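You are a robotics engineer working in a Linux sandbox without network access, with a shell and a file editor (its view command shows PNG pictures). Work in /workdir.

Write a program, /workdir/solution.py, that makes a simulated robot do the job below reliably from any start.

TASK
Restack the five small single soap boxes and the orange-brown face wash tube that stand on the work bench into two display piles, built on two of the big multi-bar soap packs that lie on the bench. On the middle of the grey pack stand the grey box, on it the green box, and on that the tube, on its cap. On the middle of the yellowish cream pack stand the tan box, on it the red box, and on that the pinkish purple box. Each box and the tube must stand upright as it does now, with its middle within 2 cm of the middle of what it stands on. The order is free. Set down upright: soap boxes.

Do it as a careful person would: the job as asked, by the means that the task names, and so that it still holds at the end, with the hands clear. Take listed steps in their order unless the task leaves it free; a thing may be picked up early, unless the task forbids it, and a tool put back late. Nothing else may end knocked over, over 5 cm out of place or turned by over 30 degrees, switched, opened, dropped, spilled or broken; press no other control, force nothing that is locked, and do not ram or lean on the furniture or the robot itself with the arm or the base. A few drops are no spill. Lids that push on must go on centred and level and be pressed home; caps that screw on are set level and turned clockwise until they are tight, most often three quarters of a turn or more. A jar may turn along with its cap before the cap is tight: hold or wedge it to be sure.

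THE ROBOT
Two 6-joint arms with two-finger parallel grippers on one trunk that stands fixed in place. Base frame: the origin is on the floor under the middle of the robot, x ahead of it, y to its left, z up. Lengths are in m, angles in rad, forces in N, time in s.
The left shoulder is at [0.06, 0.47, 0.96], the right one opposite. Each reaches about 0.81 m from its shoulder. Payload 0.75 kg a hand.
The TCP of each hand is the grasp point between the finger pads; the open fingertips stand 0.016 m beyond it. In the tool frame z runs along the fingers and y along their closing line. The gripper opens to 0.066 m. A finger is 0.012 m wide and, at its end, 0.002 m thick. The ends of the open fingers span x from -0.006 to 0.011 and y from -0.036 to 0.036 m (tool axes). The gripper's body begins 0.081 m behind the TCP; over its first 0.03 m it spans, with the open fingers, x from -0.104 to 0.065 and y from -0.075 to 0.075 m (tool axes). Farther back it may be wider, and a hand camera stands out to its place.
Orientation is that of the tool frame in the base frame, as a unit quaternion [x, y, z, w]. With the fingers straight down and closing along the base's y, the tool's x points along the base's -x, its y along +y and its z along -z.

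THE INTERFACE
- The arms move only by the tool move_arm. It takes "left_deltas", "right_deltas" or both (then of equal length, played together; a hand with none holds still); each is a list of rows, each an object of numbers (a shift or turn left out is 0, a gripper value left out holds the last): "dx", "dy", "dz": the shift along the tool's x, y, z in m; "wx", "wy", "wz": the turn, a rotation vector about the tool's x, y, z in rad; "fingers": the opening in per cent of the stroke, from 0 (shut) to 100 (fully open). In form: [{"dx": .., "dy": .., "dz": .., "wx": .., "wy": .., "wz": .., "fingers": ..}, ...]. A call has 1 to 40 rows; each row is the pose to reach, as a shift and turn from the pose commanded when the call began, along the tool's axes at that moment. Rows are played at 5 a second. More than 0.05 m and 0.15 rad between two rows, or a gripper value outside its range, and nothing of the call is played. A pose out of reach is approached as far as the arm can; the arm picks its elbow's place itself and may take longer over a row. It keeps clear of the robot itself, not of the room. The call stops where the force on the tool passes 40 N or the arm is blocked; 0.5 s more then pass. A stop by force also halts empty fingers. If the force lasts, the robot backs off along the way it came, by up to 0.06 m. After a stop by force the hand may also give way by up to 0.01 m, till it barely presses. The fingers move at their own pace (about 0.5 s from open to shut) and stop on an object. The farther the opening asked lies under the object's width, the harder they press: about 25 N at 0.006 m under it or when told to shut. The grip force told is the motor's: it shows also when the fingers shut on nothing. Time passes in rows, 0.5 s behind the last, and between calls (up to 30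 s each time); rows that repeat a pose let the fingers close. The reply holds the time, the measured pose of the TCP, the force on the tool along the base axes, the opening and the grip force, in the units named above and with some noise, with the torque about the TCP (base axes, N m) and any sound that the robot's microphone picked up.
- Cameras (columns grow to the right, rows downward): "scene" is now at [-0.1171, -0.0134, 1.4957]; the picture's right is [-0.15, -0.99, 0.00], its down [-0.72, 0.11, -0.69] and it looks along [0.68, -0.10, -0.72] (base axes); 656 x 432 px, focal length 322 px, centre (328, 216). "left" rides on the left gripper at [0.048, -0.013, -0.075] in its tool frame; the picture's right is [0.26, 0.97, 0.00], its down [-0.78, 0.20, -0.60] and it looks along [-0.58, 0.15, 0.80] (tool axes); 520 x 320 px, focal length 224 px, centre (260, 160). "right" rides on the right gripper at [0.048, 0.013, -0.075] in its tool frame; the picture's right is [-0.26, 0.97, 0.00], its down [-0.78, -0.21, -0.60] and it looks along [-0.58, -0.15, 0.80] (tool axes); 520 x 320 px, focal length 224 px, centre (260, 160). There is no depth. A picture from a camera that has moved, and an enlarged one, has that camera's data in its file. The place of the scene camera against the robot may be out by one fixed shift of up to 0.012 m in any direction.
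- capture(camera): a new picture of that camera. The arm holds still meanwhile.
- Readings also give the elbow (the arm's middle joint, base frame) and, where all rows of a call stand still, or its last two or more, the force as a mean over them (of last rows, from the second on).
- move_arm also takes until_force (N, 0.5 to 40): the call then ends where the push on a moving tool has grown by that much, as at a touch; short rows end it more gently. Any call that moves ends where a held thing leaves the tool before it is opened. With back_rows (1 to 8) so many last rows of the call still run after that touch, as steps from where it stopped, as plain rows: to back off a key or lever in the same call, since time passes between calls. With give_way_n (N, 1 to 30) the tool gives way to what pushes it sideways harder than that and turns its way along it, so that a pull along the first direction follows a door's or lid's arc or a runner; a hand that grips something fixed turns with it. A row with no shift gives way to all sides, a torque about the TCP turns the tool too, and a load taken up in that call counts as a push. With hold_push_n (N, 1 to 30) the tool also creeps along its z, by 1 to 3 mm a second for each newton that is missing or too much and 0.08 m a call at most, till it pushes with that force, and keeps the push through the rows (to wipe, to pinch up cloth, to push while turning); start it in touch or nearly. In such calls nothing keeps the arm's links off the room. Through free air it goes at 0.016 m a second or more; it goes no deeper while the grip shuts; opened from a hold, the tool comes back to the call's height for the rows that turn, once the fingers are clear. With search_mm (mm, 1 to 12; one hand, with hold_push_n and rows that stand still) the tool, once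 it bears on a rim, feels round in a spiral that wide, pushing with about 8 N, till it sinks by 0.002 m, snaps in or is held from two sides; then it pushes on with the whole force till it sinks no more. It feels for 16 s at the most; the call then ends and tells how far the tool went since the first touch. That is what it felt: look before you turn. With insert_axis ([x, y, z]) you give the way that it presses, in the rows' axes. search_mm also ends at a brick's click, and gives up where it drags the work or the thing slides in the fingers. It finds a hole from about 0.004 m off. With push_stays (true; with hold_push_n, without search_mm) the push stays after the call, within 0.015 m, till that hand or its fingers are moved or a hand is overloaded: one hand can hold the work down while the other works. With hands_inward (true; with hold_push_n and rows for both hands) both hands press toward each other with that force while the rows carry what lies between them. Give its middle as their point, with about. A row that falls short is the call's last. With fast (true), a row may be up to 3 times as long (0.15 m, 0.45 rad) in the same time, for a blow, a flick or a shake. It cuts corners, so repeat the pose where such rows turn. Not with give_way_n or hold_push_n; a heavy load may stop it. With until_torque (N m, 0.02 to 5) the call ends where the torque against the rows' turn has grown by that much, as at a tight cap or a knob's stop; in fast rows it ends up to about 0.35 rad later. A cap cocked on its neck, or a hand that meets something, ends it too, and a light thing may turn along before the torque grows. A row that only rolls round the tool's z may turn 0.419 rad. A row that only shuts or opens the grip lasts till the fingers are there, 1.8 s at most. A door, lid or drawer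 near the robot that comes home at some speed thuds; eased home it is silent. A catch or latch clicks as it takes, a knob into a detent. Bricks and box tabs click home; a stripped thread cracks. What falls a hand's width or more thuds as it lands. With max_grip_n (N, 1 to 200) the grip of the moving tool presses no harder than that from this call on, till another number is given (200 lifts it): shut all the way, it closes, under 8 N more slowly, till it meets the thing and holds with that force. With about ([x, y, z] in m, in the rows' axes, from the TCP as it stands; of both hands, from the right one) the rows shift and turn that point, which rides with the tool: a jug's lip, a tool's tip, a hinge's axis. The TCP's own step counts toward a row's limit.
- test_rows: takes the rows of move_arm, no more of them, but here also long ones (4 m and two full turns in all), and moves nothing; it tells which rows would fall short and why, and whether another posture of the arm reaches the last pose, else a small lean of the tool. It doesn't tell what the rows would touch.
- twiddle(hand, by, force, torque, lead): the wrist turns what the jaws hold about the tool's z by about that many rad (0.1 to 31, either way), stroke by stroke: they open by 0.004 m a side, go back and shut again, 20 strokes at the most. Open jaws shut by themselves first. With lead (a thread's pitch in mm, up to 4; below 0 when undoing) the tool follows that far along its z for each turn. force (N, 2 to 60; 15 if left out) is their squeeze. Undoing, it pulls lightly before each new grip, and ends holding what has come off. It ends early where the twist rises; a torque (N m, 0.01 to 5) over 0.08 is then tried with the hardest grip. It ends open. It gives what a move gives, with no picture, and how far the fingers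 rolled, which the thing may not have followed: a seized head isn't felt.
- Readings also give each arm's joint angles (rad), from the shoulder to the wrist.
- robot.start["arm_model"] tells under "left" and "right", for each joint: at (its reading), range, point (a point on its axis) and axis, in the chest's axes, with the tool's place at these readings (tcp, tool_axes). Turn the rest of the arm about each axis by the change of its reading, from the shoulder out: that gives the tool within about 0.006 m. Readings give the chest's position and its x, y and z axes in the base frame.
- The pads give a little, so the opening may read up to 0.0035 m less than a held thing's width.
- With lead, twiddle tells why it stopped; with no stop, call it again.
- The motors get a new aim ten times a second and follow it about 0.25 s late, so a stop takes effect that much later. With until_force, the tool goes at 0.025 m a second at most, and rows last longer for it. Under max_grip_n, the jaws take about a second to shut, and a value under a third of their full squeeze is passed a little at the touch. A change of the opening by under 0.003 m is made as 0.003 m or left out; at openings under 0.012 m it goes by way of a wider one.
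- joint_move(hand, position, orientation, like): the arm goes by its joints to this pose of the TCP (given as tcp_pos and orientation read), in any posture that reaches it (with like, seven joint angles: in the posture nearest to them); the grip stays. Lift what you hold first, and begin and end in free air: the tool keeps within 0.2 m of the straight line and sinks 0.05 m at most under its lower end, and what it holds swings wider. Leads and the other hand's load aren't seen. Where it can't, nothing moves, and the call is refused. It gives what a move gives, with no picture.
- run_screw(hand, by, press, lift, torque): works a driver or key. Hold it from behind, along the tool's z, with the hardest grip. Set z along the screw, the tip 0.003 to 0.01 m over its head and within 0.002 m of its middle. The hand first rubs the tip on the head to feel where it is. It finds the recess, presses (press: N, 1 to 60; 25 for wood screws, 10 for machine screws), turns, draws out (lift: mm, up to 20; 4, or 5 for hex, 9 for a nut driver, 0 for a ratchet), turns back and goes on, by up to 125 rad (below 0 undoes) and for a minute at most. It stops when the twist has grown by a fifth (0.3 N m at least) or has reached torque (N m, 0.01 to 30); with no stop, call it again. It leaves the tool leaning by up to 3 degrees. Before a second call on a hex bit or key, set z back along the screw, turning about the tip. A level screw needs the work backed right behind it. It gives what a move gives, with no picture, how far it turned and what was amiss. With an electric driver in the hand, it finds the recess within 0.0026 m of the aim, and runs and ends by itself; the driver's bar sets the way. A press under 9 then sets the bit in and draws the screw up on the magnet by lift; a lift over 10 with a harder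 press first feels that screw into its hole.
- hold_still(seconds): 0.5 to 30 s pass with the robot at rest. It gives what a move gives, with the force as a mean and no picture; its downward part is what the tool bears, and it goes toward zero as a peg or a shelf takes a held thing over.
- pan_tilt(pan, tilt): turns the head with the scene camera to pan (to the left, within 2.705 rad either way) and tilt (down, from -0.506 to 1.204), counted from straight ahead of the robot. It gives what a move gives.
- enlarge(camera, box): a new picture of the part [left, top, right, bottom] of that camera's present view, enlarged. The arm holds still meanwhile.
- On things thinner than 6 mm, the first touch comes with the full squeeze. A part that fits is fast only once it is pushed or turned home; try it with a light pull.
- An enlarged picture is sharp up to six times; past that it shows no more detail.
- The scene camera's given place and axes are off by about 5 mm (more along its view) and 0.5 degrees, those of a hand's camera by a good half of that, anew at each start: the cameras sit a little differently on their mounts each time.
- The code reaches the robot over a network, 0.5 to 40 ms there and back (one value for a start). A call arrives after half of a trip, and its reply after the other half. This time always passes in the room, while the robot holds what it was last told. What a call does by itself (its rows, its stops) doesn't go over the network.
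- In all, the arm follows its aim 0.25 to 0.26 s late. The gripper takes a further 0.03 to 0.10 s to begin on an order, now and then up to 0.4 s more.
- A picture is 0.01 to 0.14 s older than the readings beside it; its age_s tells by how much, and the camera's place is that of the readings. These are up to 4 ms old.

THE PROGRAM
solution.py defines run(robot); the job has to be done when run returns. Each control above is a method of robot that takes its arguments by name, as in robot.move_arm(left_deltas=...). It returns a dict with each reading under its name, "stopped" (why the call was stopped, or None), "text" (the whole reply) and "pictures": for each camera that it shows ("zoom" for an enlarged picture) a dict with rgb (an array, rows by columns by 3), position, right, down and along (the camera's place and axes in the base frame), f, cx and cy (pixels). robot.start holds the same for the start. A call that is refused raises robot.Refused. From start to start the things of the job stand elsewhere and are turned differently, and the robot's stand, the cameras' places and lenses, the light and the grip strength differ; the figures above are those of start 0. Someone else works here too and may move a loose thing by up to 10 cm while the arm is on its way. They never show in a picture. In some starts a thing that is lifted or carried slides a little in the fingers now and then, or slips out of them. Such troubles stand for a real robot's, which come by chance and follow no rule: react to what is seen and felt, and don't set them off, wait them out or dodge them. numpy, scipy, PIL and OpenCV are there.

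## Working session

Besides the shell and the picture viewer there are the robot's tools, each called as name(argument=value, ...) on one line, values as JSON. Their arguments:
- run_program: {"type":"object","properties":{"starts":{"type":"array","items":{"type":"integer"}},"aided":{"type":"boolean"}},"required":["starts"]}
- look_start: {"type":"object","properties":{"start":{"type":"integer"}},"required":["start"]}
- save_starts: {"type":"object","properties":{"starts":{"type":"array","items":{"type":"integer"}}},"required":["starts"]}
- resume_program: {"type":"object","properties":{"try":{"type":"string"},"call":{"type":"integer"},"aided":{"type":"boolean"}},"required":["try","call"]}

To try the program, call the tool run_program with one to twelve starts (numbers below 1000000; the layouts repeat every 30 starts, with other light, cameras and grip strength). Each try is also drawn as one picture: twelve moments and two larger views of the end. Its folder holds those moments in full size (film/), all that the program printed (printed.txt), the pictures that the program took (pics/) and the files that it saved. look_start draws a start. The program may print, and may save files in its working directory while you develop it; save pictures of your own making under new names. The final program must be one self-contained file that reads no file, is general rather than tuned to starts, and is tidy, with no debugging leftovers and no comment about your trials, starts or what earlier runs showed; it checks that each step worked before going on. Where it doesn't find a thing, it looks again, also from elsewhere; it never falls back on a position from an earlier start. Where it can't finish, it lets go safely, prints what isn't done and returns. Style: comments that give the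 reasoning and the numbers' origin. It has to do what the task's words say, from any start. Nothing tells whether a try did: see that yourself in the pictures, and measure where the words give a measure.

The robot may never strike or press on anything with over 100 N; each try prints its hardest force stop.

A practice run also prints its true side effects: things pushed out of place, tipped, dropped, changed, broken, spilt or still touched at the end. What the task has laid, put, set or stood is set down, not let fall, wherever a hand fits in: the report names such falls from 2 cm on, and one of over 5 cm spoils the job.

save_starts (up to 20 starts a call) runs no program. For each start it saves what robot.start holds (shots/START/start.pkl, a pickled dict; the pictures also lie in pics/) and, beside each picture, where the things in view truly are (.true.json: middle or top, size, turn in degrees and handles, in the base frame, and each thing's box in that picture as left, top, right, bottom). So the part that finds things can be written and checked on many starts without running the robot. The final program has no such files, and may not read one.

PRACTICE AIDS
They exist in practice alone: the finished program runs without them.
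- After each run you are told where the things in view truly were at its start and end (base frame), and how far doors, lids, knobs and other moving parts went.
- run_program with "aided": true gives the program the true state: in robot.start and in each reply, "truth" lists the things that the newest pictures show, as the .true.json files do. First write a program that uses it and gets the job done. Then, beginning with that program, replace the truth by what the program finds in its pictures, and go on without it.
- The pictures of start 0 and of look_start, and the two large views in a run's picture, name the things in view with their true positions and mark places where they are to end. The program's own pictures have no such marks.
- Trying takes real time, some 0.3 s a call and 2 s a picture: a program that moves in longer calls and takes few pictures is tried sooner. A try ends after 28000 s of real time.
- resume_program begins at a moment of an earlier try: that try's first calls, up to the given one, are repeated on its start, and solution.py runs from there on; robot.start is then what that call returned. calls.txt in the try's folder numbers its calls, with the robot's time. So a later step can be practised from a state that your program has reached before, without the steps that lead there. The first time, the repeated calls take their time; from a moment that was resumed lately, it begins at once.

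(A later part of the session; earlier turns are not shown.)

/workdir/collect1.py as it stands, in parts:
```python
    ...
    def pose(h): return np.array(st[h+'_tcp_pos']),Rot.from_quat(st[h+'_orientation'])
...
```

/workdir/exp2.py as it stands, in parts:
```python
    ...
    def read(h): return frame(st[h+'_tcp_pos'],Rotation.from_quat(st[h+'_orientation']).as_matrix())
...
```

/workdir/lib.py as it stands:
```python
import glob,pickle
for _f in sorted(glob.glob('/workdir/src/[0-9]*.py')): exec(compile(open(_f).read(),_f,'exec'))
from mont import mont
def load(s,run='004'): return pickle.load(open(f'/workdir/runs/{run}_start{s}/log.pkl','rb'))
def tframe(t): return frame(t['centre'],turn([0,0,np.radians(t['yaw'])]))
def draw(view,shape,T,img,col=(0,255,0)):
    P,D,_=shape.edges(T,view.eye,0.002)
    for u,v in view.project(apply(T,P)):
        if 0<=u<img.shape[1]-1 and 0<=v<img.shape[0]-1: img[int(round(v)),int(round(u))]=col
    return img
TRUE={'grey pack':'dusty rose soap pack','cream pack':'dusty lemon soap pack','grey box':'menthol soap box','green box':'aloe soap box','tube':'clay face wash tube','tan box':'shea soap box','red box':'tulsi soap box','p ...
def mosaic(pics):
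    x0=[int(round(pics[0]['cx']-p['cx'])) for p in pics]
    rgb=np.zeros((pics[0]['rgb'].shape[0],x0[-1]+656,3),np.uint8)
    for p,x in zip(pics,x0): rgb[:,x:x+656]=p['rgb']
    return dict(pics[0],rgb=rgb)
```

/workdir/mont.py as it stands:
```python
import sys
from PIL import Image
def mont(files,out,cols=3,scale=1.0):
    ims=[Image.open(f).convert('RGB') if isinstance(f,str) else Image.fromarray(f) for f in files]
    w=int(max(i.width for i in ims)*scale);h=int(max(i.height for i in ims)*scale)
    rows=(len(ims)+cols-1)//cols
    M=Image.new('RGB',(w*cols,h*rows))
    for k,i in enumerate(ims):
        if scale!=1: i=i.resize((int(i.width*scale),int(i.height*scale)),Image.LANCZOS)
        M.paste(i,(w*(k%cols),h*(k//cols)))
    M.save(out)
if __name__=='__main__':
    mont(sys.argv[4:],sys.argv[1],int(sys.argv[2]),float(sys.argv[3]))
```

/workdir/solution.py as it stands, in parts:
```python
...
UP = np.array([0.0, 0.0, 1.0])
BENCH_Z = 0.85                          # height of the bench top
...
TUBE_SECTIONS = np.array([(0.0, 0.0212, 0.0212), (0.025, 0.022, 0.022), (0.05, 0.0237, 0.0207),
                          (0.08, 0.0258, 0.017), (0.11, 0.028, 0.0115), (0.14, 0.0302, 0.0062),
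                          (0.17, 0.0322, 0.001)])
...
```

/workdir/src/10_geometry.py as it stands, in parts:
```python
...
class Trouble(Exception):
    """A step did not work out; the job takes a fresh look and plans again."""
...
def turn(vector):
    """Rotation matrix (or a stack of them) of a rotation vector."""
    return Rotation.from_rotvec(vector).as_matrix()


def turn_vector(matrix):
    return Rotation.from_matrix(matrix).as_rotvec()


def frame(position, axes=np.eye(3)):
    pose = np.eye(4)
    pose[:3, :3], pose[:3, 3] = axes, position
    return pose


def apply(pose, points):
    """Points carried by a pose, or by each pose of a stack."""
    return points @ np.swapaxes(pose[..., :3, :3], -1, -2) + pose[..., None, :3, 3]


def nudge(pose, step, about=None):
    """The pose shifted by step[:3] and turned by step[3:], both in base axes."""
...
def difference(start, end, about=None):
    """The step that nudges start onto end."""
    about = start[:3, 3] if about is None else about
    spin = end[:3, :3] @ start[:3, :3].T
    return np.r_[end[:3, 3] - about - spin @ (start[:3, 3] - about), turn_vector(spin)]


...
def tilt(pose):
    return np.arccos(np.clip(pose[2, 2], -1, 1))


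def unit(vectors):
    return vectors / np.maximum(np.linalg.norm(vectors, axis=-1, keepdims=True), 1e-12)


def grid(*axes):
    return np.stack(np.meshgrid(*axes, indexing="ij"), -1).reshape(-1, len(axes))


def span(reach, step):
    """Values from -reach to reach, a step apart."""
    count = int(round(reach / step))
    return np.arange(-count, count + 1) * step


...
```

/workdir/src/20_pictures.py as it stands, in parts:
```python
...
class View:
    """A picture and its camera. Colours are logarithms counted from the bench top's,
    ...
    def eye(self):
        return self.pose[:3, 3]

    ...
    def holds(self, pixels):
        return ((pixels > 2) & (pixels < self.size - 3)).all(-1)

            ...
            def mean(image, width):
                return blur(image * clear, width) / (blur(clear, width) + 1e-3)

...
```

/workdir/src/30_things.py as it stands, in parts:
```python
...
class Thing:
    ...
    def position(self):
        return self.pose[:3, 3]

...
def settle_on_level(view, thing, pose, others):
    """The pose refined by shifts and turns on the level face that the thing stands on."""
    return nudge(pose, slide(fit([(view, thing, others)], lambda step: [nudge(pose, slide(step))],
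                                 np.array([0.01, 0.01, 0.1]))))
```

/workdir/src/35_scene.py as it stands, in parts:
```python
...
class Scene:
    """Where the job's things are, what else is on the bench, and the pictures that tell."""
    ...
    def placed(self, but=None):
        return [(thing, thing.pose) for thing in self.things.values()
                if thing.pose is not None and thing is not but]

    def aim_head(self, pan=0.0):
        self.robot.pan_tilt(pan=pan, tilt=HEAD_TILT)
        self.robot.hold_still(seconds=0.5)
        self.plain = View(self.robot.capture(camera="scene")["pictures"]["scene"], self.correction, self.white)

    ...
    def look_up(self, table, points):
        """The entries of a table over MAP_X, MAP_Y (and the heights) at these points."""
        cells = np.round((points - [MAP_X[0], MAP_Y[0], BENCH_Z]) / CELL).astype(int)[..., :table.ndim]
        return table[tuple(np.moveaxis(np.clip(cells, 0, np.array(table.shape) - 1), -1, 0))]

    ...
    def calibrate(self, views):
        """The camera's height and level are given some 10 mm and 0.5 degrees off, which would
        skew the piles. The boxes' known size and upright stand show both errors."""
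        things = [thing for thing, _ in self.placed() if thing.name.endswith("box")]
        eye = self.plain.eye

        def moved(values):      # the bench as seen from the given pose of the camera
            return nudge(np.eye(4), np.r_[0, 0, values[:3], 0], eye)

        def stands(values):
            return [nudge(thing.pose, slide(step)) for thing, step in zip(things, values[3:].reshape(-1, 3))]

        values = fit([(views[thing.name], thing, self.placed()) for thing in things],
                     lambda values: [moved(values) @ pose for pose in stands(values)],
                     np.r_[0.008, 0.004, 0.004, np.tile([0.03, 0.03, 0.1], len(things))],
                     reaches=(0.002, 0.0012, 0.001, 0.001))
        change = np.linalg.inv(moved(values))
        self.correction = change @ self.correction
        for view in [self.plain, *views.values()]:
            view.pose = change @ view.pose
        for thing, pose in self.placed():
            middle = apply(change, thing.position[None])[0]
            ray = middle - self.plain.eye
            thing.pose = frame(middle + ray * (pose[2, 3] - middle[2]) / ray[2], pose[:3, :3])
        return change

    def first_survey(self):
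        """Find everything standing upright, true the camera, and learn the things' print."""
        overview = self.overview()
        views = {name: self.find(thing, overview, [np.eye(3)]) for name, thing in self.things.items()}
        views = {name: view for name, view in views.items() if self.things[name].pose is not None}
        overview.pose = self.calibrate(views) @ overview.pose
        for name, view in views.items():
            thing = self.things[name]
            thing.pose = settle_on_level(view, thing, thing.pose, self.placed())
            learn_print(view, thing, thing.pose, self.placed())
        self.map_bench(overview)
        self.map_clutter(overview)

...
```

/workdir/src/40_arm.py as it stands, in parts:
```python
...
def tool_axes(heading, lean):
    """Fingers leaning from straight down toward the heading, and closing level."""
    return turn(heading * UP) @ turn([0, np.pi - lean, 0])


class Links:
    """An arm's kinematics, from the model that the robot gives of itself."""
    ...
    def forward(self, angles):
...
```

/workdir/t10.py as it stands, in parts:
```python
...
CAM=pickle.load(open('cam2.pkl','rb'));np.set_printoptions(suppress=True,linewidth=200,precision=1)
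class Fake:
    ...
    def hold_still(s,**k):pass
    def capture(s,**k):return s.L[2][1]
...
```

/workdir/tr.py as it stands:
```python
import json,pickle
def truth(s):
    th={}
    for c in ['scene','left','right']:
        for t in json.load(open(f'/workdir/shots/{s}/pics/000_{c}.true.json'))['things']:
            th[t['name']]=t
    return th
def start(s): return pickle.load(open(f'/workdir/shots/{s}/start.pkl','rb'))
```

```bash
cd /workdir; export OMP_NUM_THREADS=1 OPENBLAS_NUM_THREADS=1; cat > t11.py <<'E'
from t10 import *
np.set_printoptions(suppress=True,linewidth=200,precision=2)
for s in [2,7,10,0]:
    L=load(s);TR={t['name']:t for t in L[2][1]['truth']};S=Scene(Fake(L));S.aim_head()
    views={}
    for n,th in S.things.items():
        th.pose=tframe(TR[TRUE[n]]);r=[r for t,r,_ in L if t=='obj '+TRUE[n]][0];views[n]=View(r['pictures']['zoom'],white=S.plain.white)
        Ci=S.plain.pose@np.linalg.inv(CAM[s]);m=apply(Ci,th.position[None])[0];ray=m-S.plain.eye
        th.pose=frame(m+ray*(th.pose[2,3]-m[2])/ray[2],th.pose[:3,:3])
        th.pose=settle_on_level(views[n],th,th.pose,[])
    for k in range(3):
        ch=S.calibrate(views)
        C=CAM[s]@np.linalg.inv(S.plain.pose);p=np.array([[.47,0,.88]])
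        print(s,k,(apply(ch,p)-p)*1e3,np.degrees(turn_vector(ch[:3,:3])),'left',(apply(C,p)-p)*1e3,np.degrees(tilt(C)).round(2))
E
python t11.py
```

```text
2 0 [[ 0. -0.  0.]] [-0. -0.  0.] left [[ 7.76  3.56 10.25]] 0.36
2 1 [[ 0. -0.  0.]] [-0. -0.  0.] left [[ 7.76  3.56 10.25]] 0.36
2 2 [[ 0. -0.  0.]] [-0. -0. -0.] left [[ 7.76  3.56 10.25]] 0.36
7 0 [[ 0. -0.  0.]] [-0. -0.  0.] left [[ 4.96 -5.29 10.98]] 0.34
7 1 [[ 0. -0.  0.]] [-0. -0.  0.] left [[ 4.96 -5.29 10.98]] 0.34
7 2 [[ 0. -0.  0.]] [-0. -0.  0.] left [[ 4.96 -5.29 10.98]] 0.34
10 0 [[ 0. -0.  0.]] [-0. -0. -0.] left [[5.48 9.61 9.3 ]] 0.15
10 1 [[ 0. -0.  0.]] [-0. -0. -0.] left [[5.48 9.61 9.3 ]] 0.15
10 2 [[ 0. -0.  0.]] [-0. -0.  0.] left [[5.48 9.61 9.3 ]] 0.15
0 0 [[ 0.12 -1.03 -3.17]] [-0.1  -0.01  0.  ] left [[  1.97 -14.2   -0.44]] 0.03
0 1 [[ 0.06 -0.06  1.1 ]] [-0.01 -0.01  0.  ] left [[  1.91 -14.14  -1.54]] 0.03
0 2 [[ 0.16 -0.4  -1.28]] [-0.04 -0.01  0.  ] left [[  1.76 -13.74  -0.26]] 0.04
```

```bash
cd /workdir; export OMP_NUM_THREADS=1 OPENBLAS_NUM_THREADS=1; cat > t11b.py <<'E'
import lib
_ls=lib.least_squares
def ls(*a,**k):
    r=_ls(*a,**k);print('   ',r.status,r.nfev,round(r.cost,2),round(0.5*(a[0](a[1])**2).sum(),2),len(r.fun),(r.x[:4]*1e3).round(2));return r
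lib.least_squares=ls
exec(open('t11.py').read().replace('[2,7,10,0]','[2]').replace('range(3)','range(1)'))
E
python t11b.py | tail -8; python -c "import scipy;print(scipy.__version__)"
```

```text
    3 6 4.22 4.72 155 [ 0.31 -0.15 11.53]
    3 5 4.3 4.33 154 [ 0.24 -0.13 10.28]
    3 7 5.76 5.76 154 [ 0.24 -0.17  9.65]
    3 7 12.74 28.2 887 [-7.36 -1.94  2.76 10.36]
    1 2 0.0 1.1 18 [-0. -0.  0. -0.]
    4 2 48.24 48.24 887 [-0.  0.  0. -0.]
    4 2 48.24 48.24 887 [-0.  0.  0. -0.]
2 0 [[ 0. -0.  0.]] [-0. -0.  0.] left [[ 7.76  3.56 10.25]] 0.36
1.16.1
```

```bash
cd /workdir; export OMP_NUM_THREADS=1 OPENBLAS_NUM_THREADS=1
sed -i 's/(views\[thing.name\], thing, self.placed())/(views[thing.name], thing, self.placed(thing))/; s/thing.pose, self.placed())/thing.pose, self.placed(thing))/' src/35_scene.py; grep -n "placed(" src/35_scene.py; python t11.py; python t10.py
```

```text
19:    def placed(self, but=None):
79:        for thing, pose in self.placed():
99:        known, found = self.placed(thing), []
120:        things = [thing for thing, _ in self.placed() if thing.name.endswith("box")]
129:        values = fit([(views[thing.name], thing, self.placed(thing)) for thing in things],
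137:        for thing, pose in self.placed():
151:            thing.pose = settle_on_level(view, thing, thing.pose, self.placed(thing))
152:            learn_print(view, thing, thing.pose, self.placed(thing))
159:        view, others = self.close_up(thing, thing.pose), self.placed(thing)
2 0 [[2.3  0.78 9.95]] [ 0.07 -0.22  0.  ] left [[5.48 2.8  0.29]] 0.13
2 1 [[0.92 0.17 0.35]] [ 0.02 -0.08 -0.  ] left [[ 4.56  2.63 -0.06]] 0.04
2 2 [[0.4  0.05 0.08]] [ 0.   -0.04 -0.  ] left [[ 4.16  2.58 -0.14]] 0.02
7 0 [[ 2.66 -1.19 10.64]] [-0.11 -0.25 -0.  ] left [[ 2.32 -4.09  0.34]] 0.09
7 1 [[ 0.96 -0.36  0.37]] [-0.03 -0.09 -0.  ] left [[ 1.37 -3.73 -0.03]] 0.06
7 2 [[ 0.38 -0.11  0.1 ]] [-0.01 -0.03 -0.  ] left [[ 0.99 -3.62 -0.13]] 0.08
10 0 [[ 0.39 -0.43 10.09]] [-0.04 -0.04  0.  ] left [[ 5.06 10.03 -0.79]] 0.18
10 1 [[ 0.03 -0.09  0.16]] [-0.01 -0.   -0.  ] left [[ 5.03 10.12 -0.94]] 0.18
10 2 [[ 0.   -0.08  0.02]] [-0.01 -0.   -0.  ] left [[ 5.03 10.19 -0.96]] 0.18
0 0 [[ 0.12 -1.03 -3.17]] [-0.1  -0.01  0.  ] left [[  1.97 -14.2   -0.44]] 0.03
0 1 [[ 0.21 -0.45 -0.2 ]] [-0.04 -0.02 -0.  ] left [[  1.77 -13.75  -0.24]] 0.04
0 2 [[ 0.1  -0.16 -0.06]] [-0.01 -0.01 -0.  ] left [[  1.67 -13.59  -0.18]] 0.06
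0 score [1.35, 1.26, 1.25, 1.15, 1.16, 1.24, 1.06, 1.24] err z -0.4 tilt 0.04 max 0.5 [-0.86, 0.67] 8s
1 score [1.44, 1.29, 1.32, 1.18, 1.13, 1.03, 0.99, 1.27] err z 0.5 tilt 0.12 max 1.0 [-0.73, 0.79] 10s
2 score [1.36, 1.07, 1.14, 1.2, 1.0, 1.03, 0.96, 1.09] err z 0.3 tilt 0.13 max 0.6 [-0.83, 0.69] 8s
3 score [1.45, 1.3, 1.36, 1.26, 1.2, 1.08, 1.08, 1.25] err z -0.1 tilt 0.07 max 0.8 [-0.73, 0.79] 9s
4 score [1.45, 1.08, 1.3, 1.21, 1.21, 1.25, 1.11, 1.29] err z 0.3 tilt 0.14 max 0.9 [-0.83, 0.69] 10s
5 score [1.41, 1.26, 1.22, 1.29, 1.08, 1.15, 1.07, 1.29] err z -1.0 tilt 0.22 max 1.2 [-0.83, 0.7] 9s
6 score [1.43, 1.3, 1.2, 1.07, 1.02, 1.11, 1.1, 1.37] err z -0.3 tilt 0.11 max 0.6 [-0.83, 0.71] 9s
7 score [1.38, 1.25, 1.27, 1.15, 1.06, 1.02, 0.95, 1.35] err z 0.4 tilt 0.10 max 0.8 [-0.82, 0.72] 9s
8 score [1.42, 1.24, 1.2, 1.2, 1.14, 0.91, 1.11, 1.18] err z -0.7 tilt 0.08 max 0.9 [-0.88, 0.64] 10s
9 score [1.4, 1.31, 1.39, 1.29, 1.15, 1.19, 1.09, 1.31] err z 1.0 tilt 0.08 max 0.7 [-0.77, 0.75] 8s
10 score [1.36, 1.18, 1.21, 1.2, 1.07, 1.06, 1.03, 1.31] err z -0.6 tilt 0.19 max 0.5 [-0.69, 0.84] 8s
11 score [1.44, 1.25, 1.35, 1.35, 0.96, 1.07, 1.02, 1.22] err z 0.3 tilt 0.11 max 1.1 [-0.78, 0.74] 9s
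```

```bash
cd /workdir; export OMP_NUM_THREADS=1 OPENBLAS_NUM_THREADS=1; python - <<'E'
from lib import *
from tr import *
np.set_printoptions(suppress=True,linewidth=200,precision=3)
st=start(0)
for h in('left','right'):
    K=Links(st['arm_model'][h],np.array(st['chest position']));print(K.shoulder,K.upper,K.fore,K.hand,K.crank,K.low,K.high)
print([k for k in st])
for s in range(30):
    T=truth(s);inv={v:k for k,v in TRUE.items()}
    print(s,' '.join('%s(%.2f,%.2f)'%(n.split()[0][:4]+n.split()[-1][0],*T[v]['centre'][:2]) if v in T else n+'?' for n,v in TRUE.items()), '|',' '.join('%s(%.2f,%.2f)'%(n[-12:],*t['centre'][:2]) for n,t in T.items() if n not in inv and 'centre' in t))
L=load(0);print(L[0][1]['text'])
E
```

```text
[0.06 0.47 0.96] 0.305811494224792 0.29997148197787066 0.19970913849896804 0.19592622227125625 [-3.054 -1.815  0.035 -3.054 -1.833 -3.054] [3.054 1.222 3.107 3.054 2.199 3.054]
[ 0.06 -0.47  0.96] 0.3058319963640168 0.29997463226079635 0.19980845827942317 0.19613850116887116 [-3.054 -1.815  0.035 -3.054 -1.833 -3.054] [3.054 1.222 3.107 3.054 2.199 3.054]
['stopped', 'text', 't', 'left_tcp_pos', 'left_orientation', 'left_ft_force', 'left_moment', 'left_grip_width', 'left_grip_force', 'left_joint angles', 'left_elbow', 'right_tcp_pos', 'right_orientation', 'right_ft_force', 'right_moment', 'right_grip_width', 'right_grip_force', 'right_joint angles', 'right_elbow', 'chest position', 'chest axes', 'head pan, tilt', 'pictures', 'arm_model']
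0 greyp(0.57,0.14) creap(0.54,-0.13) greyb(0.38,-0.02) greeb(0.45,0.02) tubet(0.49,0.33) tanb(0.47,-0.32) redb(0.56,-0.33) purpb(0.44,-0.50) | 
1 greyp(0.48,0.10) creap(0.50,-0.13) greyb(0.39,0.24) greeb(0.53,0.32) tubet(0.53,0.40) tanb(0.39,-0.04) redb(0.40,-0.20) purpb(0.40,-0.32) | ua soap pack(0.67,0.10)
2 greyp(0.46,0.14) creap(0.57,-0.11) greyb(0.38,0.16) greeb(0.47,0.34) tubet(0.58,0.17) tanb(0.37,-0.17) redb(0.52,-0.26) purpb(0.56,-0.37) | 
3 greyp(0.61,0.16) creap(0.61,-0.03) greyb(0.48,0.18) greeb(0.53,0.43) tubet(0.61,0.51) tanb(0.46,-0.07) redb(0.42,-0.22) purpb(0.60,-0.27) | 
4 greyp(0.51,0.03) creap(0.54,-0.18) greyb(0.39,0.07) greeb(0.44,0.33) tubet(0.56,0.43) tanb(0.42,-0.09) redb(0.43,-0.29) purpb(0.50,-0.34) | 
5 greyp(0.50,-0.04) creap(0.50,-0.17) greyb(0.38,0.07) greeb(0.35,0.20) tubet(0.44,0.37) tanb(0.31,-0.20) redb(0.52,-0.34) purpb(0.39,-0.48) | lf care card(0.62,-0.32)
6 greyp(0.54,0.15) creap(0.47,-0.08) greyb(0.35,0.16) greeb(0.43,0.19) tubet(0.51,0.37) tanb(0.35,-0.10) redb(0.36,-0.33) purpb(0.46,-0.43) | lf care card(0.62,-0.32) al soap pack(0.68,-0.13)
7 greyp(0.48,0.05) creap(0.49,-0.13) greyb(0.37,0.01) greeb(0.39,0.29) tubet(0.48,0.36) tanb(0.32,-0.18) redb(0.32,-0.37) purpb(0.44,-0.39) | 
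8 greyp(0.61,0.07) creap(0.61,-0.12) greyb(0.45,0.03) greeb(0.44,0.23) tubet(0.53,0.35) tanb(0.42,-0.20) redb(0.58,-0.27) purpb(0.49,-0.47) | 
9 greyp(0.44,0.15) creap(0.50,-0.14) greyb(0.46,0.02) greeb(0.34,0.22) tubet(0.45,0.45) tanb(0.39,-0.07) redb(0.36,-0.28) purpb(0.51,-0.36) | 
10 greyp(0.48,0.14) creap(0.50,-0.04) greyb(0.31,0.10) greeb(0.31,0.34) tubet(0.42,0.31) tanb(0.31,-0.11) redb(0.40,-0.12) purpb(0.54,-0.26) | lf care card(0.62,-0.17)
11 greyp(0.52,0.14) creap(0.56,-0.02) greyb(0.38,0.01) greeb(0.40,0.21) tubet(0.55,0.28) tanb(0.53,-0.16) redb(0.45,-0.30) purpb(0.54,-0.40) | 
12 greyp(0.53,0.17) creap(0.51,-0.08) greyb(0.43,0.17) greeb(0.32,0.17) tubet(0.42,0.36) tanb(0.35,-0.06) redb(0.42,-0.35) purpb(0.52,-0.30) | 
13 greyp(0.56,0.22) creap(0.57,0.00) greyb(0.38,0.26) greeb(0.47,0.39) tubet(0.54,0.48) tanb(0.42,-0.10) redb(0.41,-0.24) purpb(0.57,-0.38) | 
14 greyp(0.49,0.13) creap(0.48,-0.11) greyb(0.40,0.17) greeb(0.34,0.31) tubet(0.45,0.51) tanb(0.37,-0.12) redb(0.32,-0.18) purpb(0.49,-0.38) | 
15 greyp(0.53,0.07) creap(0.48,-0.16) greyb(0.35,0.03) greeb(0.35,0.22) tubet(0.46,0.41) tanb(0.35,-0.25) redb(0.33,-0.36) purpb(0.49,-0.51) | lf care card(0.62,-0.32) inking stamp(0.62,-0.47)  sprung foot(0.62,-0.47) al soap pack(0.68,-0.13)
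16 greyp(0.51,0.10) creap(0.50,-0.15) greyb(0.44,-0.03) greeb(0.39,0.26) tubet(0.42,0.41) tanb(0.37,-0.05) redb(0.41,-0.43) purpb(0.52,-0.35) | lf care card(0.62,-0.32) al soap pack(0.68,-0.13)
17 greyp(0.63,0.03) creap(0.59,-0.14) greyb(0.48,0.01) greeb(0.50,0.24) tubet(0.61,0.12) tanb(0.47,-0.34) redb(0.57,-0.33) purpb(0.60,-0.53) | 
18 greyp(0.53,0.15) creap(0.51,-0.06) greyb(0.38,0.25) greeb(0.37,0.37) tubet(0.54,0.34) tanb(0.34,-0.03) redb(0.40,-0.13) purpb(0.42,-0.33) | lf care card(0.62,-0.17)
19 greyp(0.47,0.15) creap(0.49,-0.02) greyb(0.33,0.11) greeb(0.34,0.28) tubet(0.42,0.25) tanb(0.35,-0.01) redb(0.34,-0.20) purpb(0.42,-0.22) | 
20 greyp(0.59,0.09) creap(0.56,-0.07) greyb(0.39,0.18) greeb(0.36,0.34) tubet(0.47,0.46) tanb(0.43,-0.15) redb(0.42,-0.29) purpb(0.54,-0.30) | 
21 greyp(0.53,0.17) creap(0.53,-0.02) greyb(0.39,0.19) greeb(0.47,0.33) tubet(0.58,0.32) tanb(0.41,-0.06) redb(0.36,-0.21) purpb(0.52,-0.31) | 
22 greyp(0.59,0.26) creap(0.60,0.01) greyb(0.45,0.15) greeb(0.47,0.40) tubet(0.50,0.48) tanb(0.46,-0.02) redb(0.62,-0.28) purpb(0.46,-0.23) | 
23 greyp(0.48,0.15) creap(0.51,-0.18) greyb(0.37,0.18) greeb(0.48,0.36) tubet(0.42,0.47) tanb(0.32,-0.07) redb(0.41,-0.18) purpb(0.38,-0.33) | 
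24 greyp(0.59,0.12) creap(0.49,-0.11) greyb(0.37,0.10) greeb(0.47,0.13) tubet(0.44,0.36) tanb(0.37,-0.10) redb(0.43,-0.31) purpb(0.53,-0.32) | 
25 greyp(0.54,0.28) creap(0.49,0.01) greyb(0.38,0.25) greeb(0.32,0.37) tubet(0.47,0.43) tanb(0.36,-0.01) redb(0.41,-0.20) purpb(0.47,-0.37) | ua soap pack(0.67,0.15) lf care card(0.62,-0.17)
26 greyp(0.64,0.23) creap(0.51,-0.13) greyb(0.46,0.20) greeb(0.56,0.35) tubet(0.56,0.45) tanb(0.43,0.04) redb(0.52,-0.29) purpb(0.58,-0.43) | 
27 greyp(0.58,0.12) creap(0.58,-0.14) greyb(0.40,0.15) greeb(0.47,0.25) tubet(0.56,0.37) tanb(0.44,-0.05) redb(0.46,-0.27) purpb(0.53,-0.43) | 
28 greyp(0.52,0.27) creap(0.48,0.03) greyb(0.42,0.22) greeb(0.39,0.39) tubet(0.54,0.52) tanb(0.34,-0.17) redb(0.41,-0.23) purpb(0.35,-0.30) | 
29 greyp(0.46,0.04) creap(0.50,-0.10) greyb(0.36,0.18) greeb(0.49,0.18) tubet(0.52,0.46) tanb(0.36,-0.13) redb(0.47,-0.31) purpb(0.50,-0.43) | 
t: 3.0
left_tcp_pos: [0.2637, 0.4696, 1.1594]
left_orientation: [0.001, 1.0, 0.001, 0.0]
left_ft_force: [10.2, -1.1, 7.6]
left_moment: [-0.11, -0.35, -0.01]
left_grip_width: 0.066
left_grip_force: 0.0
left_joint angles: [0.003, -0.454, 0.0, 1.672, -0.002, 1.923, 0.0]
left_elbow: [-0.018, 0.47, 1.2558]
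right_tcp_pos: [0.2631, -0.4697, 1.1585]
right_orientation: [0.0, 1.0, 0.006, -0.003]
right_ft_force: [8.5, 1.3, 5.8]
right_moment: [0.0, -0.29, -0.04]
right_grip_width: 0.066
right_grip_force: 0.0
right_joint angles: [-0.012, -0.452, 0.0, 1.676, 0.014, 1.925, -0.009]
right_elbow: [-0.0179, -0.469, 1.256]
left joints allow a turn about the tool's z of: [2.967, -2.967]
right joints allow a turn about the tool's z of: [2.967, -2.967]
chest position: [-0.0001, -0.0, 0.9601]
chest axes: [[1.0, 0.0, 0.0], [0.0, 1.0, 0.0], [0.0, 0.0, 1.0]]
head pan, tilt: [-0.147, 0.81]
```

```bash
cd /workdir; cat > src/42_motion.py <<'E'
# A joint stays put while its aim lies within PLAY of its angle plus SAG. Both were measured
# by jogging the arms (rad; swing, lift, bend, roll, pitch, spin) and are refined on the way.
SAG = np.array([0.0, -0.009, 0.0, 0.0, 0.0, 0.0])
PLAY = np.array([0.003, 0.017, 0.010, 0.003, 0.005, 0.004])
STROKE = 0.066


class Arm:
    """Moves one arm along true poses, in spite of its friction and its crooked readings."""

    def __init__(self, robot, side):
        self.robot, self.side = robot, side
        self.links = Links(robot.start["arm_model"][side], np.array(robot.start["chest position"]))
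        self.shift, self.twist = np.zeros(3), np.eye(3)     # from the read pose to the true one
        self.sag, self.play, self.way = SAG.copy(), PLAY.copy(), np.zeros(6)
        self.opening = STROKE
        self.take(robot.start)
        self.aim = self.read                                # the pose last commanded

    def take(self, reply):
        self.read = frame(reply[self.side + "_tcp_pos"],
                          Rotation.from_quat(reply[self.side + "_orientation"]).as_matrix())
        self.angles = self.links.solve(self.read)[0]
        self.width = reply[self.side + "_grip_width"]

    @property
    def pose(self):
        return frame(self.read[:3, 3] + self.shift, self.read[:3, :3] @ self.twist)

    def locate(self, pose):
        """A camera has shown that this is where the hand truly is."""
        self.shift, self.twist = pose[:3, 3] - self.read[:3, 3], self.read[:3, :3].T @ pose[:3, :3]

    def solve(self, poses):
        """Joint angles, elbow and wrist that bring the hand truly to these poses."""
        read = poses @ frame((0, 0, 0), self.twist.T)
        read[..., :3, 3] -= self.shift
        return self.links.solve(read)

    def view(self):
        picture = self.robot.capture(camera=self.side)["pictures"][self.side]
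        self.take(self.robot.hold_still(seconds=0.5))
        return View(picture, self.pose @ np.linalg.inv(self.read))

    def play_rows(self, aims):
        """Command these poses, a row each; steps over the rows' limits are divided."""
        poses = [self.aim]
        for aim in aims:
            last, step = poses[-1], difference(poses[-1], aim)
            parts = int(max(np.linalg.norm(step[:3]) / 0.048, np.linalg.norm(step[3:]) / 0.13)) + 1
            poses += [nudge(last, step * (part + 1) / parts) for part in range(parts)]
        for first in range(1, len(poses), 40):
            some = poses[first:first + 40]
            steps = [np.linalg.inv(self.aim) @ pose for pose in some]
            rows = [dict(zip(("dx", "dy", "dz", "wx", "wy", "wz", "fingers"),
                             map(float, [*step[:3, 3], *turn_vector(step[:3, :3]), 100 * self.opening / STROKE])))
                    for step in steps]
            reply = self.robot.move_arm(**{self.side + "_deltas": rows})
            self.take(reply)
            self.aim = some[-1]
            if reply["stopped"]:
                self.aim, self.way = self.links.forward(self.angles + self.sag), np.zeros(6)
                raise Trouble(f"the {self.side} arm was stopped: {reply['stopped']}")

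    def follow(self, poses, free=True):
        """Pass through the poses, a row each. Each joint's aim leads by its play, on the side
        that it is moving to. In free air, what is left over teaches sag and play."""
        there, aim = self.angles, self.links.solve(self.aim)[0]
        way, aims = np.zeros(6), []
        for angles in self.solve(np.array(poses))[0]:
            moves = np.abs(angles - there) > 0.0015
            way = np.where(moves, np.sign(angles - there), way)
            there = np.where(moves, angles, there)
            aim = np.where(moves, there + self.sag + way * self.play, aim)
            aims.append(self.links.forward(aim))
        self.play_rows(aims + aims[-1:])
        if free:
            miss = there - self.angles
            # After a reversal, half of the miss is put down to the play (crossed twice).
            self.play = np.clip(self.play + (way * self.way < 0) * way * miss / 4, 0.4 * PLAY, 2 * PLAY)
            self.sag = np.where(way != 0, aim - self.angles - way * self.play, self.sag)
        self.way = np.where(way != 0, way, self.way)

    def straight(self, goal, pace=0.012, free=True):
        """Go straight to goal, by pace metres a row."""
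        start, step = self.pose, difference(self.pose, goal)
        rows = int(max(np.linalg.norm(step[:3]), 0.25 * np.linalg.norm(step[3:])) / pace) + 1
        self.follow([nudge(start, step * (row + 1) / rows) for row in range(rows)], free)

    def settle(self, goal, within=0.002):
        """Correct until the hand is within that many metres, and ten times as many rad, of goal."""
        for _ in range(5):
            miss = difference(self.pose, goal)
            if max(np.linalg.norm(miss[:3]), np.linalg.norm(miss[3:]) / 10) < within:
                return
            self.straight(goal)

    def grip(self, opening):
        self.opening = opening
        self.play_rows([self.aim] * 2)
E
cat > src/50_planning.py <<'E'


# ---------------------------------------------------------------- planning

BACK = 0.07         # the fingers come and go along themselves over this length
HOVER = 0.025       # things are lifted, and lined up, this far over what they stand on
STRETCH = 0.597     # shoulder to wrist; the straight arm measures 0.606
ROOM = 0.025        # wanted around the robot on its way: it cuts corners and sags


def hand_balls():
    """Balls (x, y, z, radius; tool axes) that cover the gripper, the fingers as when shut."""
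    fingers = [(x, side * thick / 2, z, max(thick / 2, 0.004))
               for z, wide, thick in ((0.012, 0.007, 0.004), (0.0, 0.010, 0.007), (-0.012, 0.013, 0.011),
                                      (-0.025, 0.016, 0.014), (-0.04, 0.022, 0.02), (-0.06, 0.025, 0.025))
               for x in (0.002 - wide + thick / 2, 0.002 + wide - thick / 2) for side in (-1, 1)]
    rail = [(x, y, -0.096, 0.018) for x in (-0.014, 0.014) for y in span(0.057, 0.0285)]
    camera = [(0.052, y, -0.08, 0.019) for y in (-0.01, 0.01)]
    mount = [(-0.077, 0, -0.11, 0.035)]
    wrist = [(0, 0, z, 0.04) for z in (-0.13, -0.165, -0.2)]
    return np.array(fingers + rail + camera + mount + wrist), len(fingers)


BALLS, FINGER_BALLS = hand_balls()


def distance_to(thing, pose, points):
    """Signed distance from the points to the thing; the tube counts as a stack of rounded slabs."""
    local = (points - pose[:3, 3]) @ pose[:3, :3]
    half, rounding = thing.size / 2, np.zeros(1)
    if thing.is_tube:
        a, b = (np.interp(local[..., 2] + half[2], TUBE_SECTIONS[:, 0], TUBE_SECTIONS[:, k]) for k in (1, 2))
        half, rounding = np.stack([a - b, 0 * b, b * 0 + half[2] - b], -1), b
    beyond = np.abs(local) - half
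    return np.linalg.norm(np.maximum(beyond, 0), axis=-1) + np.minimum(beyond.max(-1), 0) - rounding


def grasps_of(thing):
    """Tool poses in the thing's frame, with the opening and the cost of each. The fingers close
    across its y, a little over its centre of mass, so that it hangs level."""
    if thing.is_tube:   # heights of 0.07 to 0.11 m: it is 36 to 23 mm thick there
        places = [((0, 0, -0.015), 0.066, 0.0), ((0, 0, 0.005), 0.066, 0.3), ((0, 0, 0.025), 0.06, 1.5)]
    else:               # the narrow opening leaves 9 mm a side, for close neighbours
        places = [((0, 0, 0.008), 0.066, 0.0), ((0, 0, 0.017), 0.066, 0.6), ((0, 0, 0.017), 0.055, 1.5)]
    grasps = [(frame(place, tool_axes(heading, lean)), opening, cost)
              for place, opening, cost in places for heading in (0, np.pi)
              for lean in np.arange(-24, 24) * np.pi / 24]
    return tuple(map(np.array, zip(*grasps)))


class Planner:
    """Finds grasps, places and ways for one arm among what the scene holds."""

    def __init__(self, arm, scene):
        self.arm, self.scene = arm, scene

    def body(self, poses, openings):
        """For a stack of tool poses: the strain on the reach (0 at ease, over 1 beyond it),
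        and the middles and radii of balls that cover hand and forearm."""
        angles, elbow, wrist = self.arm.solve(poses)
        links = self.arm.links
        stretch = np.linalg.norm(wrist - links.shoulder, axis=-1)
        spare = np.minimum(angles - links.low, links.high - angles).min(-1)
        # With the wrist straight (pitch 0) roll and spin would whirl about.
        strain = np.max([1 + (stretch - STRETCH) / 0.035, 1 + (0.25 - angles[:, 4]) / 0.3,
                         1 + (0.06 - spare) / 0.15, 1 + (0.2 - np.hypot(*(wrist - links.shoulder).T[:2])) / 0.05,
                         0 * stretch], axis=0)
        local = np.tile(BALLS[:, :3], (len(poses), 1, 1))
        local[:, :FINGER_BALLS, 1] += np.sign(BALLS[:FINGER_BALLS, 1]) * np.reshape(openings, (-1, 1)) / 2
        forearm = wrist[:, None] + np.arange(1, 6)[:, None] / 5 * (elbow - wrist)[:, None]
        return strain, np.concatenate([apply(poses, local), forearm], 1), np.r_[BALLS[:, 3], np.full(5, 0.047)]

    def gaps(self, points, radii, others):
        """Least distance from each set of balls to the bench, the walls and the others,
        and to the clutter, whose height is only known to be no more than is mapped."""
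        left, right = self.scene.walls[1], self.scene.walls[0]
        solid = np.minimum(points[..., 2] - BENCH_Z, np.minimum(left + 0.1 - points[..., 1], points[..., 1] - right))
        for other, where in others:
            near = np.linalg.norm(points - where[:3, 3], axis=-1) < 0.2
            solid[near] = np.minimum(solid[near], distance_to(other, where, points[near]))
        clutter = self.scene.look_up(self.scene.clutter, points)
        return (solid - radii).min(-1), (clutter - radii).min(-1)

    def hidden(self, points, radii, spots, eye):
        """For each set of balls, the share of its spots that they hide from eye."""
        rays = unit(eye - spots)
        along = np.einsum("nsk,nbk->nsb", rays, points) - (rays * spots).sum(-1)[..., None]
        square = ((points[:, None] - spots[:, :, None]) ** 2).sum(-1) - along ** 2
        return ((square < radii ** 2) & (along > 0)).any(-1).mean(-1)

    def costs(self, thing, stands, grasps, others, watched=False):
        """How awkward it is to take up or set down the thing, for each stand (rows) and grasp
        (columns); infinite where it can't be done. If watched, the head has to see the thing."""
        local, openings, _ = grasps
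        hands = stands[:, None] @ local
        costs = np.full(hands.shape[:2], np.inf)
        # The fingers close level, point downward, and have the hand's camera below them if anything.
        rows, columns = np.nonzero((np.abs(hands[..., 2, 1]) < 0.35) & (hands[..., 2, 2] < -0.05)
                                   & (hands[..., 2, 0] < 0.45))
        hands, opening, cost = hands[rows, columns], openings[columns], 0.0
        strain, gap, clutter = np.zeros(len(rows)), np.ones(len(rows)), np.ones(len(rows))
        for rise, back in ((HOVER, 0), (0, BACK), (0, BACK / 2), (0, 0)):
            alive = np.flatnonzero((strain <= 1) & (gap > 0.004))
            poses = frame(rise * UP) @ hands[alive] @ frame((0, 0, -back))
            more, points, radii = self.body(poses, opening[alive])
            gaps = self.gaps(points, radii, others)
            strain[alive], gap[alive] = np.maximum(strain[alive], more), np.minimum(gap[alive], gaps[0])
            clutter[alive] = np.minimum(clutter[alive], gaps[1])
        stand = stands[rows[alive]]
        inside = apply(np.linalg.inv(stand), points[:, FINGER_BALLS:])
        gap[alive] = np.minimum(gap[alive], (distance_to(thing, np.eye(4), inside) - radii[FINGER_BALLS:]).min(-1))
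        cost = (2 * strain ** 2 + (np.maximum(0.022 - gap, 0) / 0.007) ** 2
                + np.maximum(0.015 - clutter, 0) / 0.004 + 0.5 * (1 + hands[:, 2, 2]))
        if watched:
            spots = apply(stand, thing.spots[::len(thing.spots) // 12])
            cost[alive] += 6 * self.hidden(points, radii, spots, self.scene.plain.eye) ** 2
        costs[rows, columns] = np.where((strain <= 1) & (gap > 0.004), cost, np.inf)
        return costs

    def viewpoint(self, thing, hand):
        """A roomy pose near that one from which the hand's camera has the thing in plain view."""
        heading = np.arctan2(-hand[0, 1], hand[1, 1])
        choices = grid(span(1.5, 0.3), [0.1, 0.35, 0.6, 0.85], [0.11, 0.14, 0.17, 0.2])
        poses = np.array([frame(thing.position, tool_axes(heading + swing, lean)) @ frame((0.035, 0, -distance))
                          for swing, lean, distance in choices])
        strain, points, radii = self.body(poses, STROKE)
        gap, clutter = self.gaps(points, radii, self.scene.placed())
        sight = np.linspace(thing.position, apply(poses, BALLS[None, -5, :3])[:, 0], 12, axis=1)
        free = self.gaps(sight, 0.0, self.scene.placed(thing))[0]
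        cost = (np.abs(choices[:, 0]) + np.abs(choices[:, 1] - 0.4) + 8 * choices[:, 2] + strain ** 2
                + 100 * (np.maximum(0.05 - gap, 0) + np.maximum(0.03 - clutter, 0) + np.maximum(0.025 - free, 0)))
        cost[(strain > 0.8) | (gap < 0.03)] = np.inf
        if not np.isfinite(cost.min()):
            raise Trouble(f"no place to look at the {thing.name} from")
        return poses[cost.argmin()]

    def station(self, pose):
        """A pose as the wrist's place and the tool's heading, roll and pitch. Blending these keeps
        the wrist within reach and a held thing upright."""
        wrist = pose[:3, 3] - self.arm.links.hand * pose[:3, 2]
        heading, roll, pitch = Rotation.from_matrix(pose[:3, :3]).as_euler("ZXY")
        swing = np.arctan2(*(wrist - self.arm.links.shoulder)[1::-1])
        return np.r_[wrist, swing + (heading - swing + np.pi) % (2 * np.pi) - np.pi, roll, pitch % (2 * np.pi)]

    def poses_along(self, stations, pace):
        """Poses through the stations, at most pace metres apart, starting and ending gently."""
        steps = np.diff(stations, axis=0)
        lengths = np.r_[0, np.cumsum(np.linalg.norm(steps[:, :3], axis=1)
                                     + 0.2 * np.linalg.norm(steps[:, 3:], axis=1) + 1e-9)]
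        count = int(lengths[-1] / pace) + 5
        speeds = np.minimum(np.minimum(np.arange(count) + 1, count - np.arange(count)), 5)
        marks = np.cumsum(speeds) / speeds.sum() * lengths[-1]
        blend = np.array([np.interp(marks, lengths, column) for column in stations.T]).T
        poses = np.tile(np.eye(4), (count, 1, 1))
        poses[:, :3, :3] = Rotation.from_euler("ZXY", blend[:, 3:]).as_matrix()
        poses[:, :3, 3] = blend[:, :3] + self.arm.links.hand * poses[:, :3, 2]
        return poses

    def detours(self, ends):
        """Lists of stations from one end to the other, the shortest first: up, drawn in
        toward the shoulder and across, turning on the way, before it or after it."""
        shoulder, ways = self.arm.links.shoulder, [ends]
        for rise, radius in grid([-0.06, -0.03, 0, 0.02, 0.04, 0.07, 0.1, 0.14, 0.18, 0.24], [0.6, 0.48, 0.38, 0.28]):
            up = ends.copy()
            up[:, 2] = np.maximum(ends[:, 2], ends[:, 2].max() + rise)
            out = up[:, :2] - shoulder[:2]
            length = np.linalg.norm(out, axis=1, keepdims=True)
            most = np.sqrt(np.maximum(0.58 ** 2 - (up[:, 2:3] - shoulder[2]) ** 2, 0.04))
            up[:, :2] = shoulder[:2] + unit(out) * np.minimum(length, most)
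            near = up.copy()
            near[:, :2] = shoulder[:2] + unit(out) * np.minimum(np.minimum(length, most), radius)
            for middle in ([], [np.r_[near[0, :3], near[1, 3:]]], [np.r_[near[1, :3], near[0, 3:]]]):
                ways.append(np.array([ends[0], up[0], near[0], *middle, near[1], up[1], ends[1]]))
                ways.append(np.array([ends[0], near[0], *middle, near[1], ends[1]]))
        return sorted(ways, key=lambda way: np.linalg.norm(np.diff(way, axis=0) * [1, 1, 1, 0.2, 0.2, 0.2], axis=1).sum())

    def route(self, start, goal, load=None, held=None, pace=0.035):
        """Poses from start to goal with room all along, or None. A load rides at held in the hand."""
        others, best = self.scene.placed(load), (-np.inf, None)
        for way in self.detours(np.array([self.station(start), self.station(goal)])):
            poses = np.r_[start[None], self.poses_along(way, 0.02)]
            strain, points, radii = self.body(poses, STROKE if load is None else load.size[1])
            if strain.max() > max(1.0, strain[0], strain[-1]) + 0.05:
                continue
            gap, clutter = self.gaps(points, radii, others)
            if load is not None:
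                spots = apply(poses @ held, np.r_[load.spots[::3], load.shape.corners[::1 + 3 * load.is_tube]])
                gap, clutter = np.minimum((gap, clutter), self.gaps(spots, 0.0, others))
            # Near its ends a way can't have more room than they have.
            gone = np.r_[0, np.cumsum(np.linalg.norm(np.diff(poses[:, :3, 3], axis=0), axis=1))]
            spare = [(room - np.minimum(ROOM, np.minimum(room[0] + 0.15 * gone, room[-1] + 0.15 * (gone[-1] - gone)))).min()
                     for room in (gap, clutter)]
            score = min(spare[0], 0) + 0.2 * min(spare[1] + 0.005, 0)
            if gap.min() > min(0.004, gap[0], gap[-1]) - 0.001 and score > best[0]:
                best = score, way
            if best[0] > -0.002:
                break
        return None if best[1] is None else self.poses_along(best[1], pace)
E
cat > t12.py <<'E'
# offline planning on all layouts
from t10 import *
from tr import truth,start
import os
def clutter(s):
    f=f'pics/clut{s}.pkl'
    if not os.path.exists(f):
        S=Scene(Fake(load(s)));S.aim_head();S.first_survey();pickle.dump((S.clutter.astype(np.float32),S.on_bench,S.walls,S.plain.pose),open(f,'wb'))
    return pickle.load(open(f,'rb'))
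class R: pass
def world(s):
    r=R();r.start=start(s);S=Scene(r);T=truth(s)
    S.clutter,S.on_bench,S.walls,p=clutter(min(s,11));S.plain=R();S.plain.eye=p[:3,3]
    if s>11: S.clutter=S.clutter*0+1;S.walls=(-.72,.7)
    for n,t in S.things.items(): t.pose=tframe(T[TRUE[n]])
    return S,[Planner(Arm(r,h),S) for h in('left','right')]
ORDER=[('grey box','grey pack'),('tan box','cream pack'),('green box','grey box'),('red box','tan box'),('purple box','red box'),('tube','green box')]
if __name__=='__main__':
  for s in range(30):
    S,P=world(s);out=[];t0=time.time()
    for n,b in ORDER:
        th,su=S.things[n],S.things[b];G=grasps_of(th)
        stands=np.array([frame(su.position+UP*(su.size[2]+th.size[2])/2,turn(UP*y)) for y in np.arange(48)*np.pi/24])
        best=(np.inf,)
        for p in P:
            a=p.costs(th,th.pose[None],G,S.placed(th))[0]+G[2];c=p.costs(th,stands,G,S.placed(th),True);tot=a+c
            i,j=np.unravel_index(tot.argmin(),tot.shape)
            if tot[i,j]<best[0]: best=(tot[i,j],p,i,j,a[j],c[i,j])
        if len(best)==1: out.append('   --------   ');th.pose=stands[0];continue
        _,p,i,j,a,c=best;H0=th.pose@G[0][j];H1=stands[i]@G[0][j]
        r=p.route(frame(HOVER*UP)@H0,frame(HOVER*UP)@H1,th,np.linalg.inv(G[0][j]))
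        try: V=p.viewpoint(th,H0);r2=p.route(V,H0@frame((0,0,-BACK)))
        except Trouble: r2=None
        out.append('%s%3d %4.1f %4.1f%s%s'%(p.arm.side[0],np.degrees(np.arccos(-H0[2,2])),a,c,' ' if r is not None else '!',' ' if r2 is not None else '?'));th.pose=stands[i]
    print('%2d'%s,'|'.join(out),'%.0fs'%(time.time()-t0))
E
export OMP_NUM_THREADS=1 OPENBLAS_NUM_THREADS=1; python t12.py
```

```text
 0 l 22  4.5  0.7  |r 22  0.0  0.1  |l 29  0.1  0.6  |r 29  0.1  0.1  |r 37  0.1  0.2  |l 75  2.2  0.4   2s
 1 l 29  0.1  0.1  |r 15  0.0  0.1  |l 22  0.0  0.2  |r 15  0.3  0.6  |r 29  0.1  0.1  |l 75  0.7  0.4   2s
 2 l  7  7.4  0.1  |r 29  0.1  0.2  |l 15  0.0  0.1  |r 29  3.2  1.2  |r 37  0.1  1.3  |   --------    2s
 3 l 45  0.1  0.3  |l 59  1.9  3.0  |l 37  0.1  0.3  |r 52  0.2  1.3  |r 59  4.2  1.8  |l 75  0.7  0.4   1s
 4 l 52  2.4  0.4  |r 15  0.0  0.1  |l 52  0.2  0.2  |r 22  3.1  0.1  |r 37  0.1  0.1  |l 67  1.6  0.7!? 2s
 5 r 29  0.1  0.1  |r  7  0.0  0.0  |l 45  0.6  1.1  |r 22  0.0  0.0  |r 29  0.1  0.1  |l 75  0.5  0.6   2s
 6 l 22  0.8  0.1  |r 15  4.3  0.1  |l 29  0.1  0.2  |r 22  0.0  0.2  |r 29  0.1  0.1  |l 75  0.7  0.4   2s
 7 r 45  3.4  0.3  |r 15  0.0  0.1  |l 52  0.2  0.3  |r 22  0.0  0.0  |r 29  0.1  0.1  |l 75  0.7  0.4   2s
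 8 l 45  0.2  1.2  |r 37  0.1  0.2  |l 45  1.0  2.5  |r 45  0.1  0.5  |r 52  0.2  0.6  |l 75  1.0  0.6   2s
 9 l 22  0.3  0.0  |r 15  0.0  0.1  |l 52  0.8  0.2  |r 22  0.0  0.1  |r 29  0.1  0.1  |l 30  3.4  2.3   3s
10 l  7  0.0  0.0  |r 22  1.0  0.7  |l 15  0.0  0.2  |r 37  0.1  0.1  |r 45  0.1  0.5  |l 75  0.7  0.4   2s
11 l 15  0.0  0.2  |r 45  0.1  0.6  |l 22  0.0  0.2  |r 52  0.2  0.9  |r 52  0.2  1.5  |l 75  0.7  0.4   2s
12 l 15  0.2  0.2  |r 22  0.0  0.2  |l 29  0.1  0.1  |r 29  0.1  0.2  |r 45  0.1  0.3  |l 75  0.7  0.4   2s
13 l 15  0.0  0.0  |l 52  0.2  0.9  |l 29  0.1  0.1  |r 52  0.2  1.4  |r 59  0.8  1.8  |l 75  0.7  0.4   2s
14 l 29  0.7  0.1  |r  7  7.5  0.9  |l 22  0.0  0.2  |r 22  0.0  0.1  |r 29  0.1  0.1  |l 75  0.5  0.5   3s
15 l 29  0.1  0.5  |r 15  0.0  0.1  |l 45  0.1  0.3  |r 15  0.0  0.1  |r 29  0.1  0.1  |l 75  2.5  0.4   2s
16 l 29  3.5  0.1  |r 15  0.0  0.1  |l 29  0.1  0.2  |r 22  0.0  0.1  |r 29  0.1  0.1  |l 75  0.7  0.4   2s
17 l 59  1.1  7.2  |r 37  0.1  0.1  |l 59  0.8  3.4  |r 37  0.1  0.5  |r 52  0.4  0.4  |l 75  1.4  1.4   2s
18 l 15  0.0  0.2  |r 22  0.7  0.7  |l 22  0.0  0.2  |r 37  0.4  0.1  |r 45  0.1  0.3  |l 75  0.5  0.5   2s
19 l  7  0.0  0.0  |r 29  0.1  0.2  |l 29  0.1  0.1  |r 37  1.9  0.3  |r 45  0.1  0.5  |l 75  0.5  0.5   3s
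20 l 37  0.5  0.5  |r 29  2.3  1.0  |l 52  0.2  0.4  |r 45  0.1  0.5  |r 52  0.2  0.4  |l 75  0.5  0.5   2s
21 l 15  0.0  0.1  |r 29  1.0  1.8  |l 29  0.1  0.2  |r 45  0.1  0.3  |r 52  0.2  0.6  |l 75  0.7  0.4   2s
22 l 15  0.0  0.1  |l 59  0.8  1.0  |l 29  0.1  0.1  |r 59  1.0  2.2  |r 67  3.6  2.6  |l 37  4.3  3.9   2s
23 l 52  7.7  0.2  |r  7  0.0  0.0  |l 15  0.0  0.1  |r 15  4.0  0.1  |r 22  0.0  0.1  |l 75  0.5  0.5   2s
24 l 45  0.1  0.2  |r 45  4.9  0.2  |l 37  0.9  0.3  |r 29  0.1  0.1  |r 37  0.1  0.1  |l 75  0.7  0.4   2s
25 l  7  0.0  0.0  |l 52  0.2  0.4  |l 15  0.0  0.0  |r 45  0.2  0.5  |r 52  0.2  0.6  |l 75  0.7  0.4   2s
26 l 45  0.1  0.2  |r 29  0.3  0.1  |   --------   |r 22  0.0  0.2  |r 37  0.1  0.1  |l 75  0.7  0.4   2s
27 l 29  0.9  0.3  |r 37  0.1  0.1  |l 37  1.5  0.3  |r 37  0.1  0.4  |r 45  0.1  0.3  |l 75  0.7  0.4   2s
28 l 22  1.2  0.2  |l 52  0.4  0.6  |l 15  0.0  0.0  |r 45  4.6  0.4  |r 52  0.2  0.6  |l 52  1.9  0.4   2s
29 l 37  0.1  0.1  |r 22  0.0  0.1  |l 45  0.1  0.3  |r 37  0.1  0.3  |r 37  0.1  0.1  |l 75  0.7  0.4   2s
```

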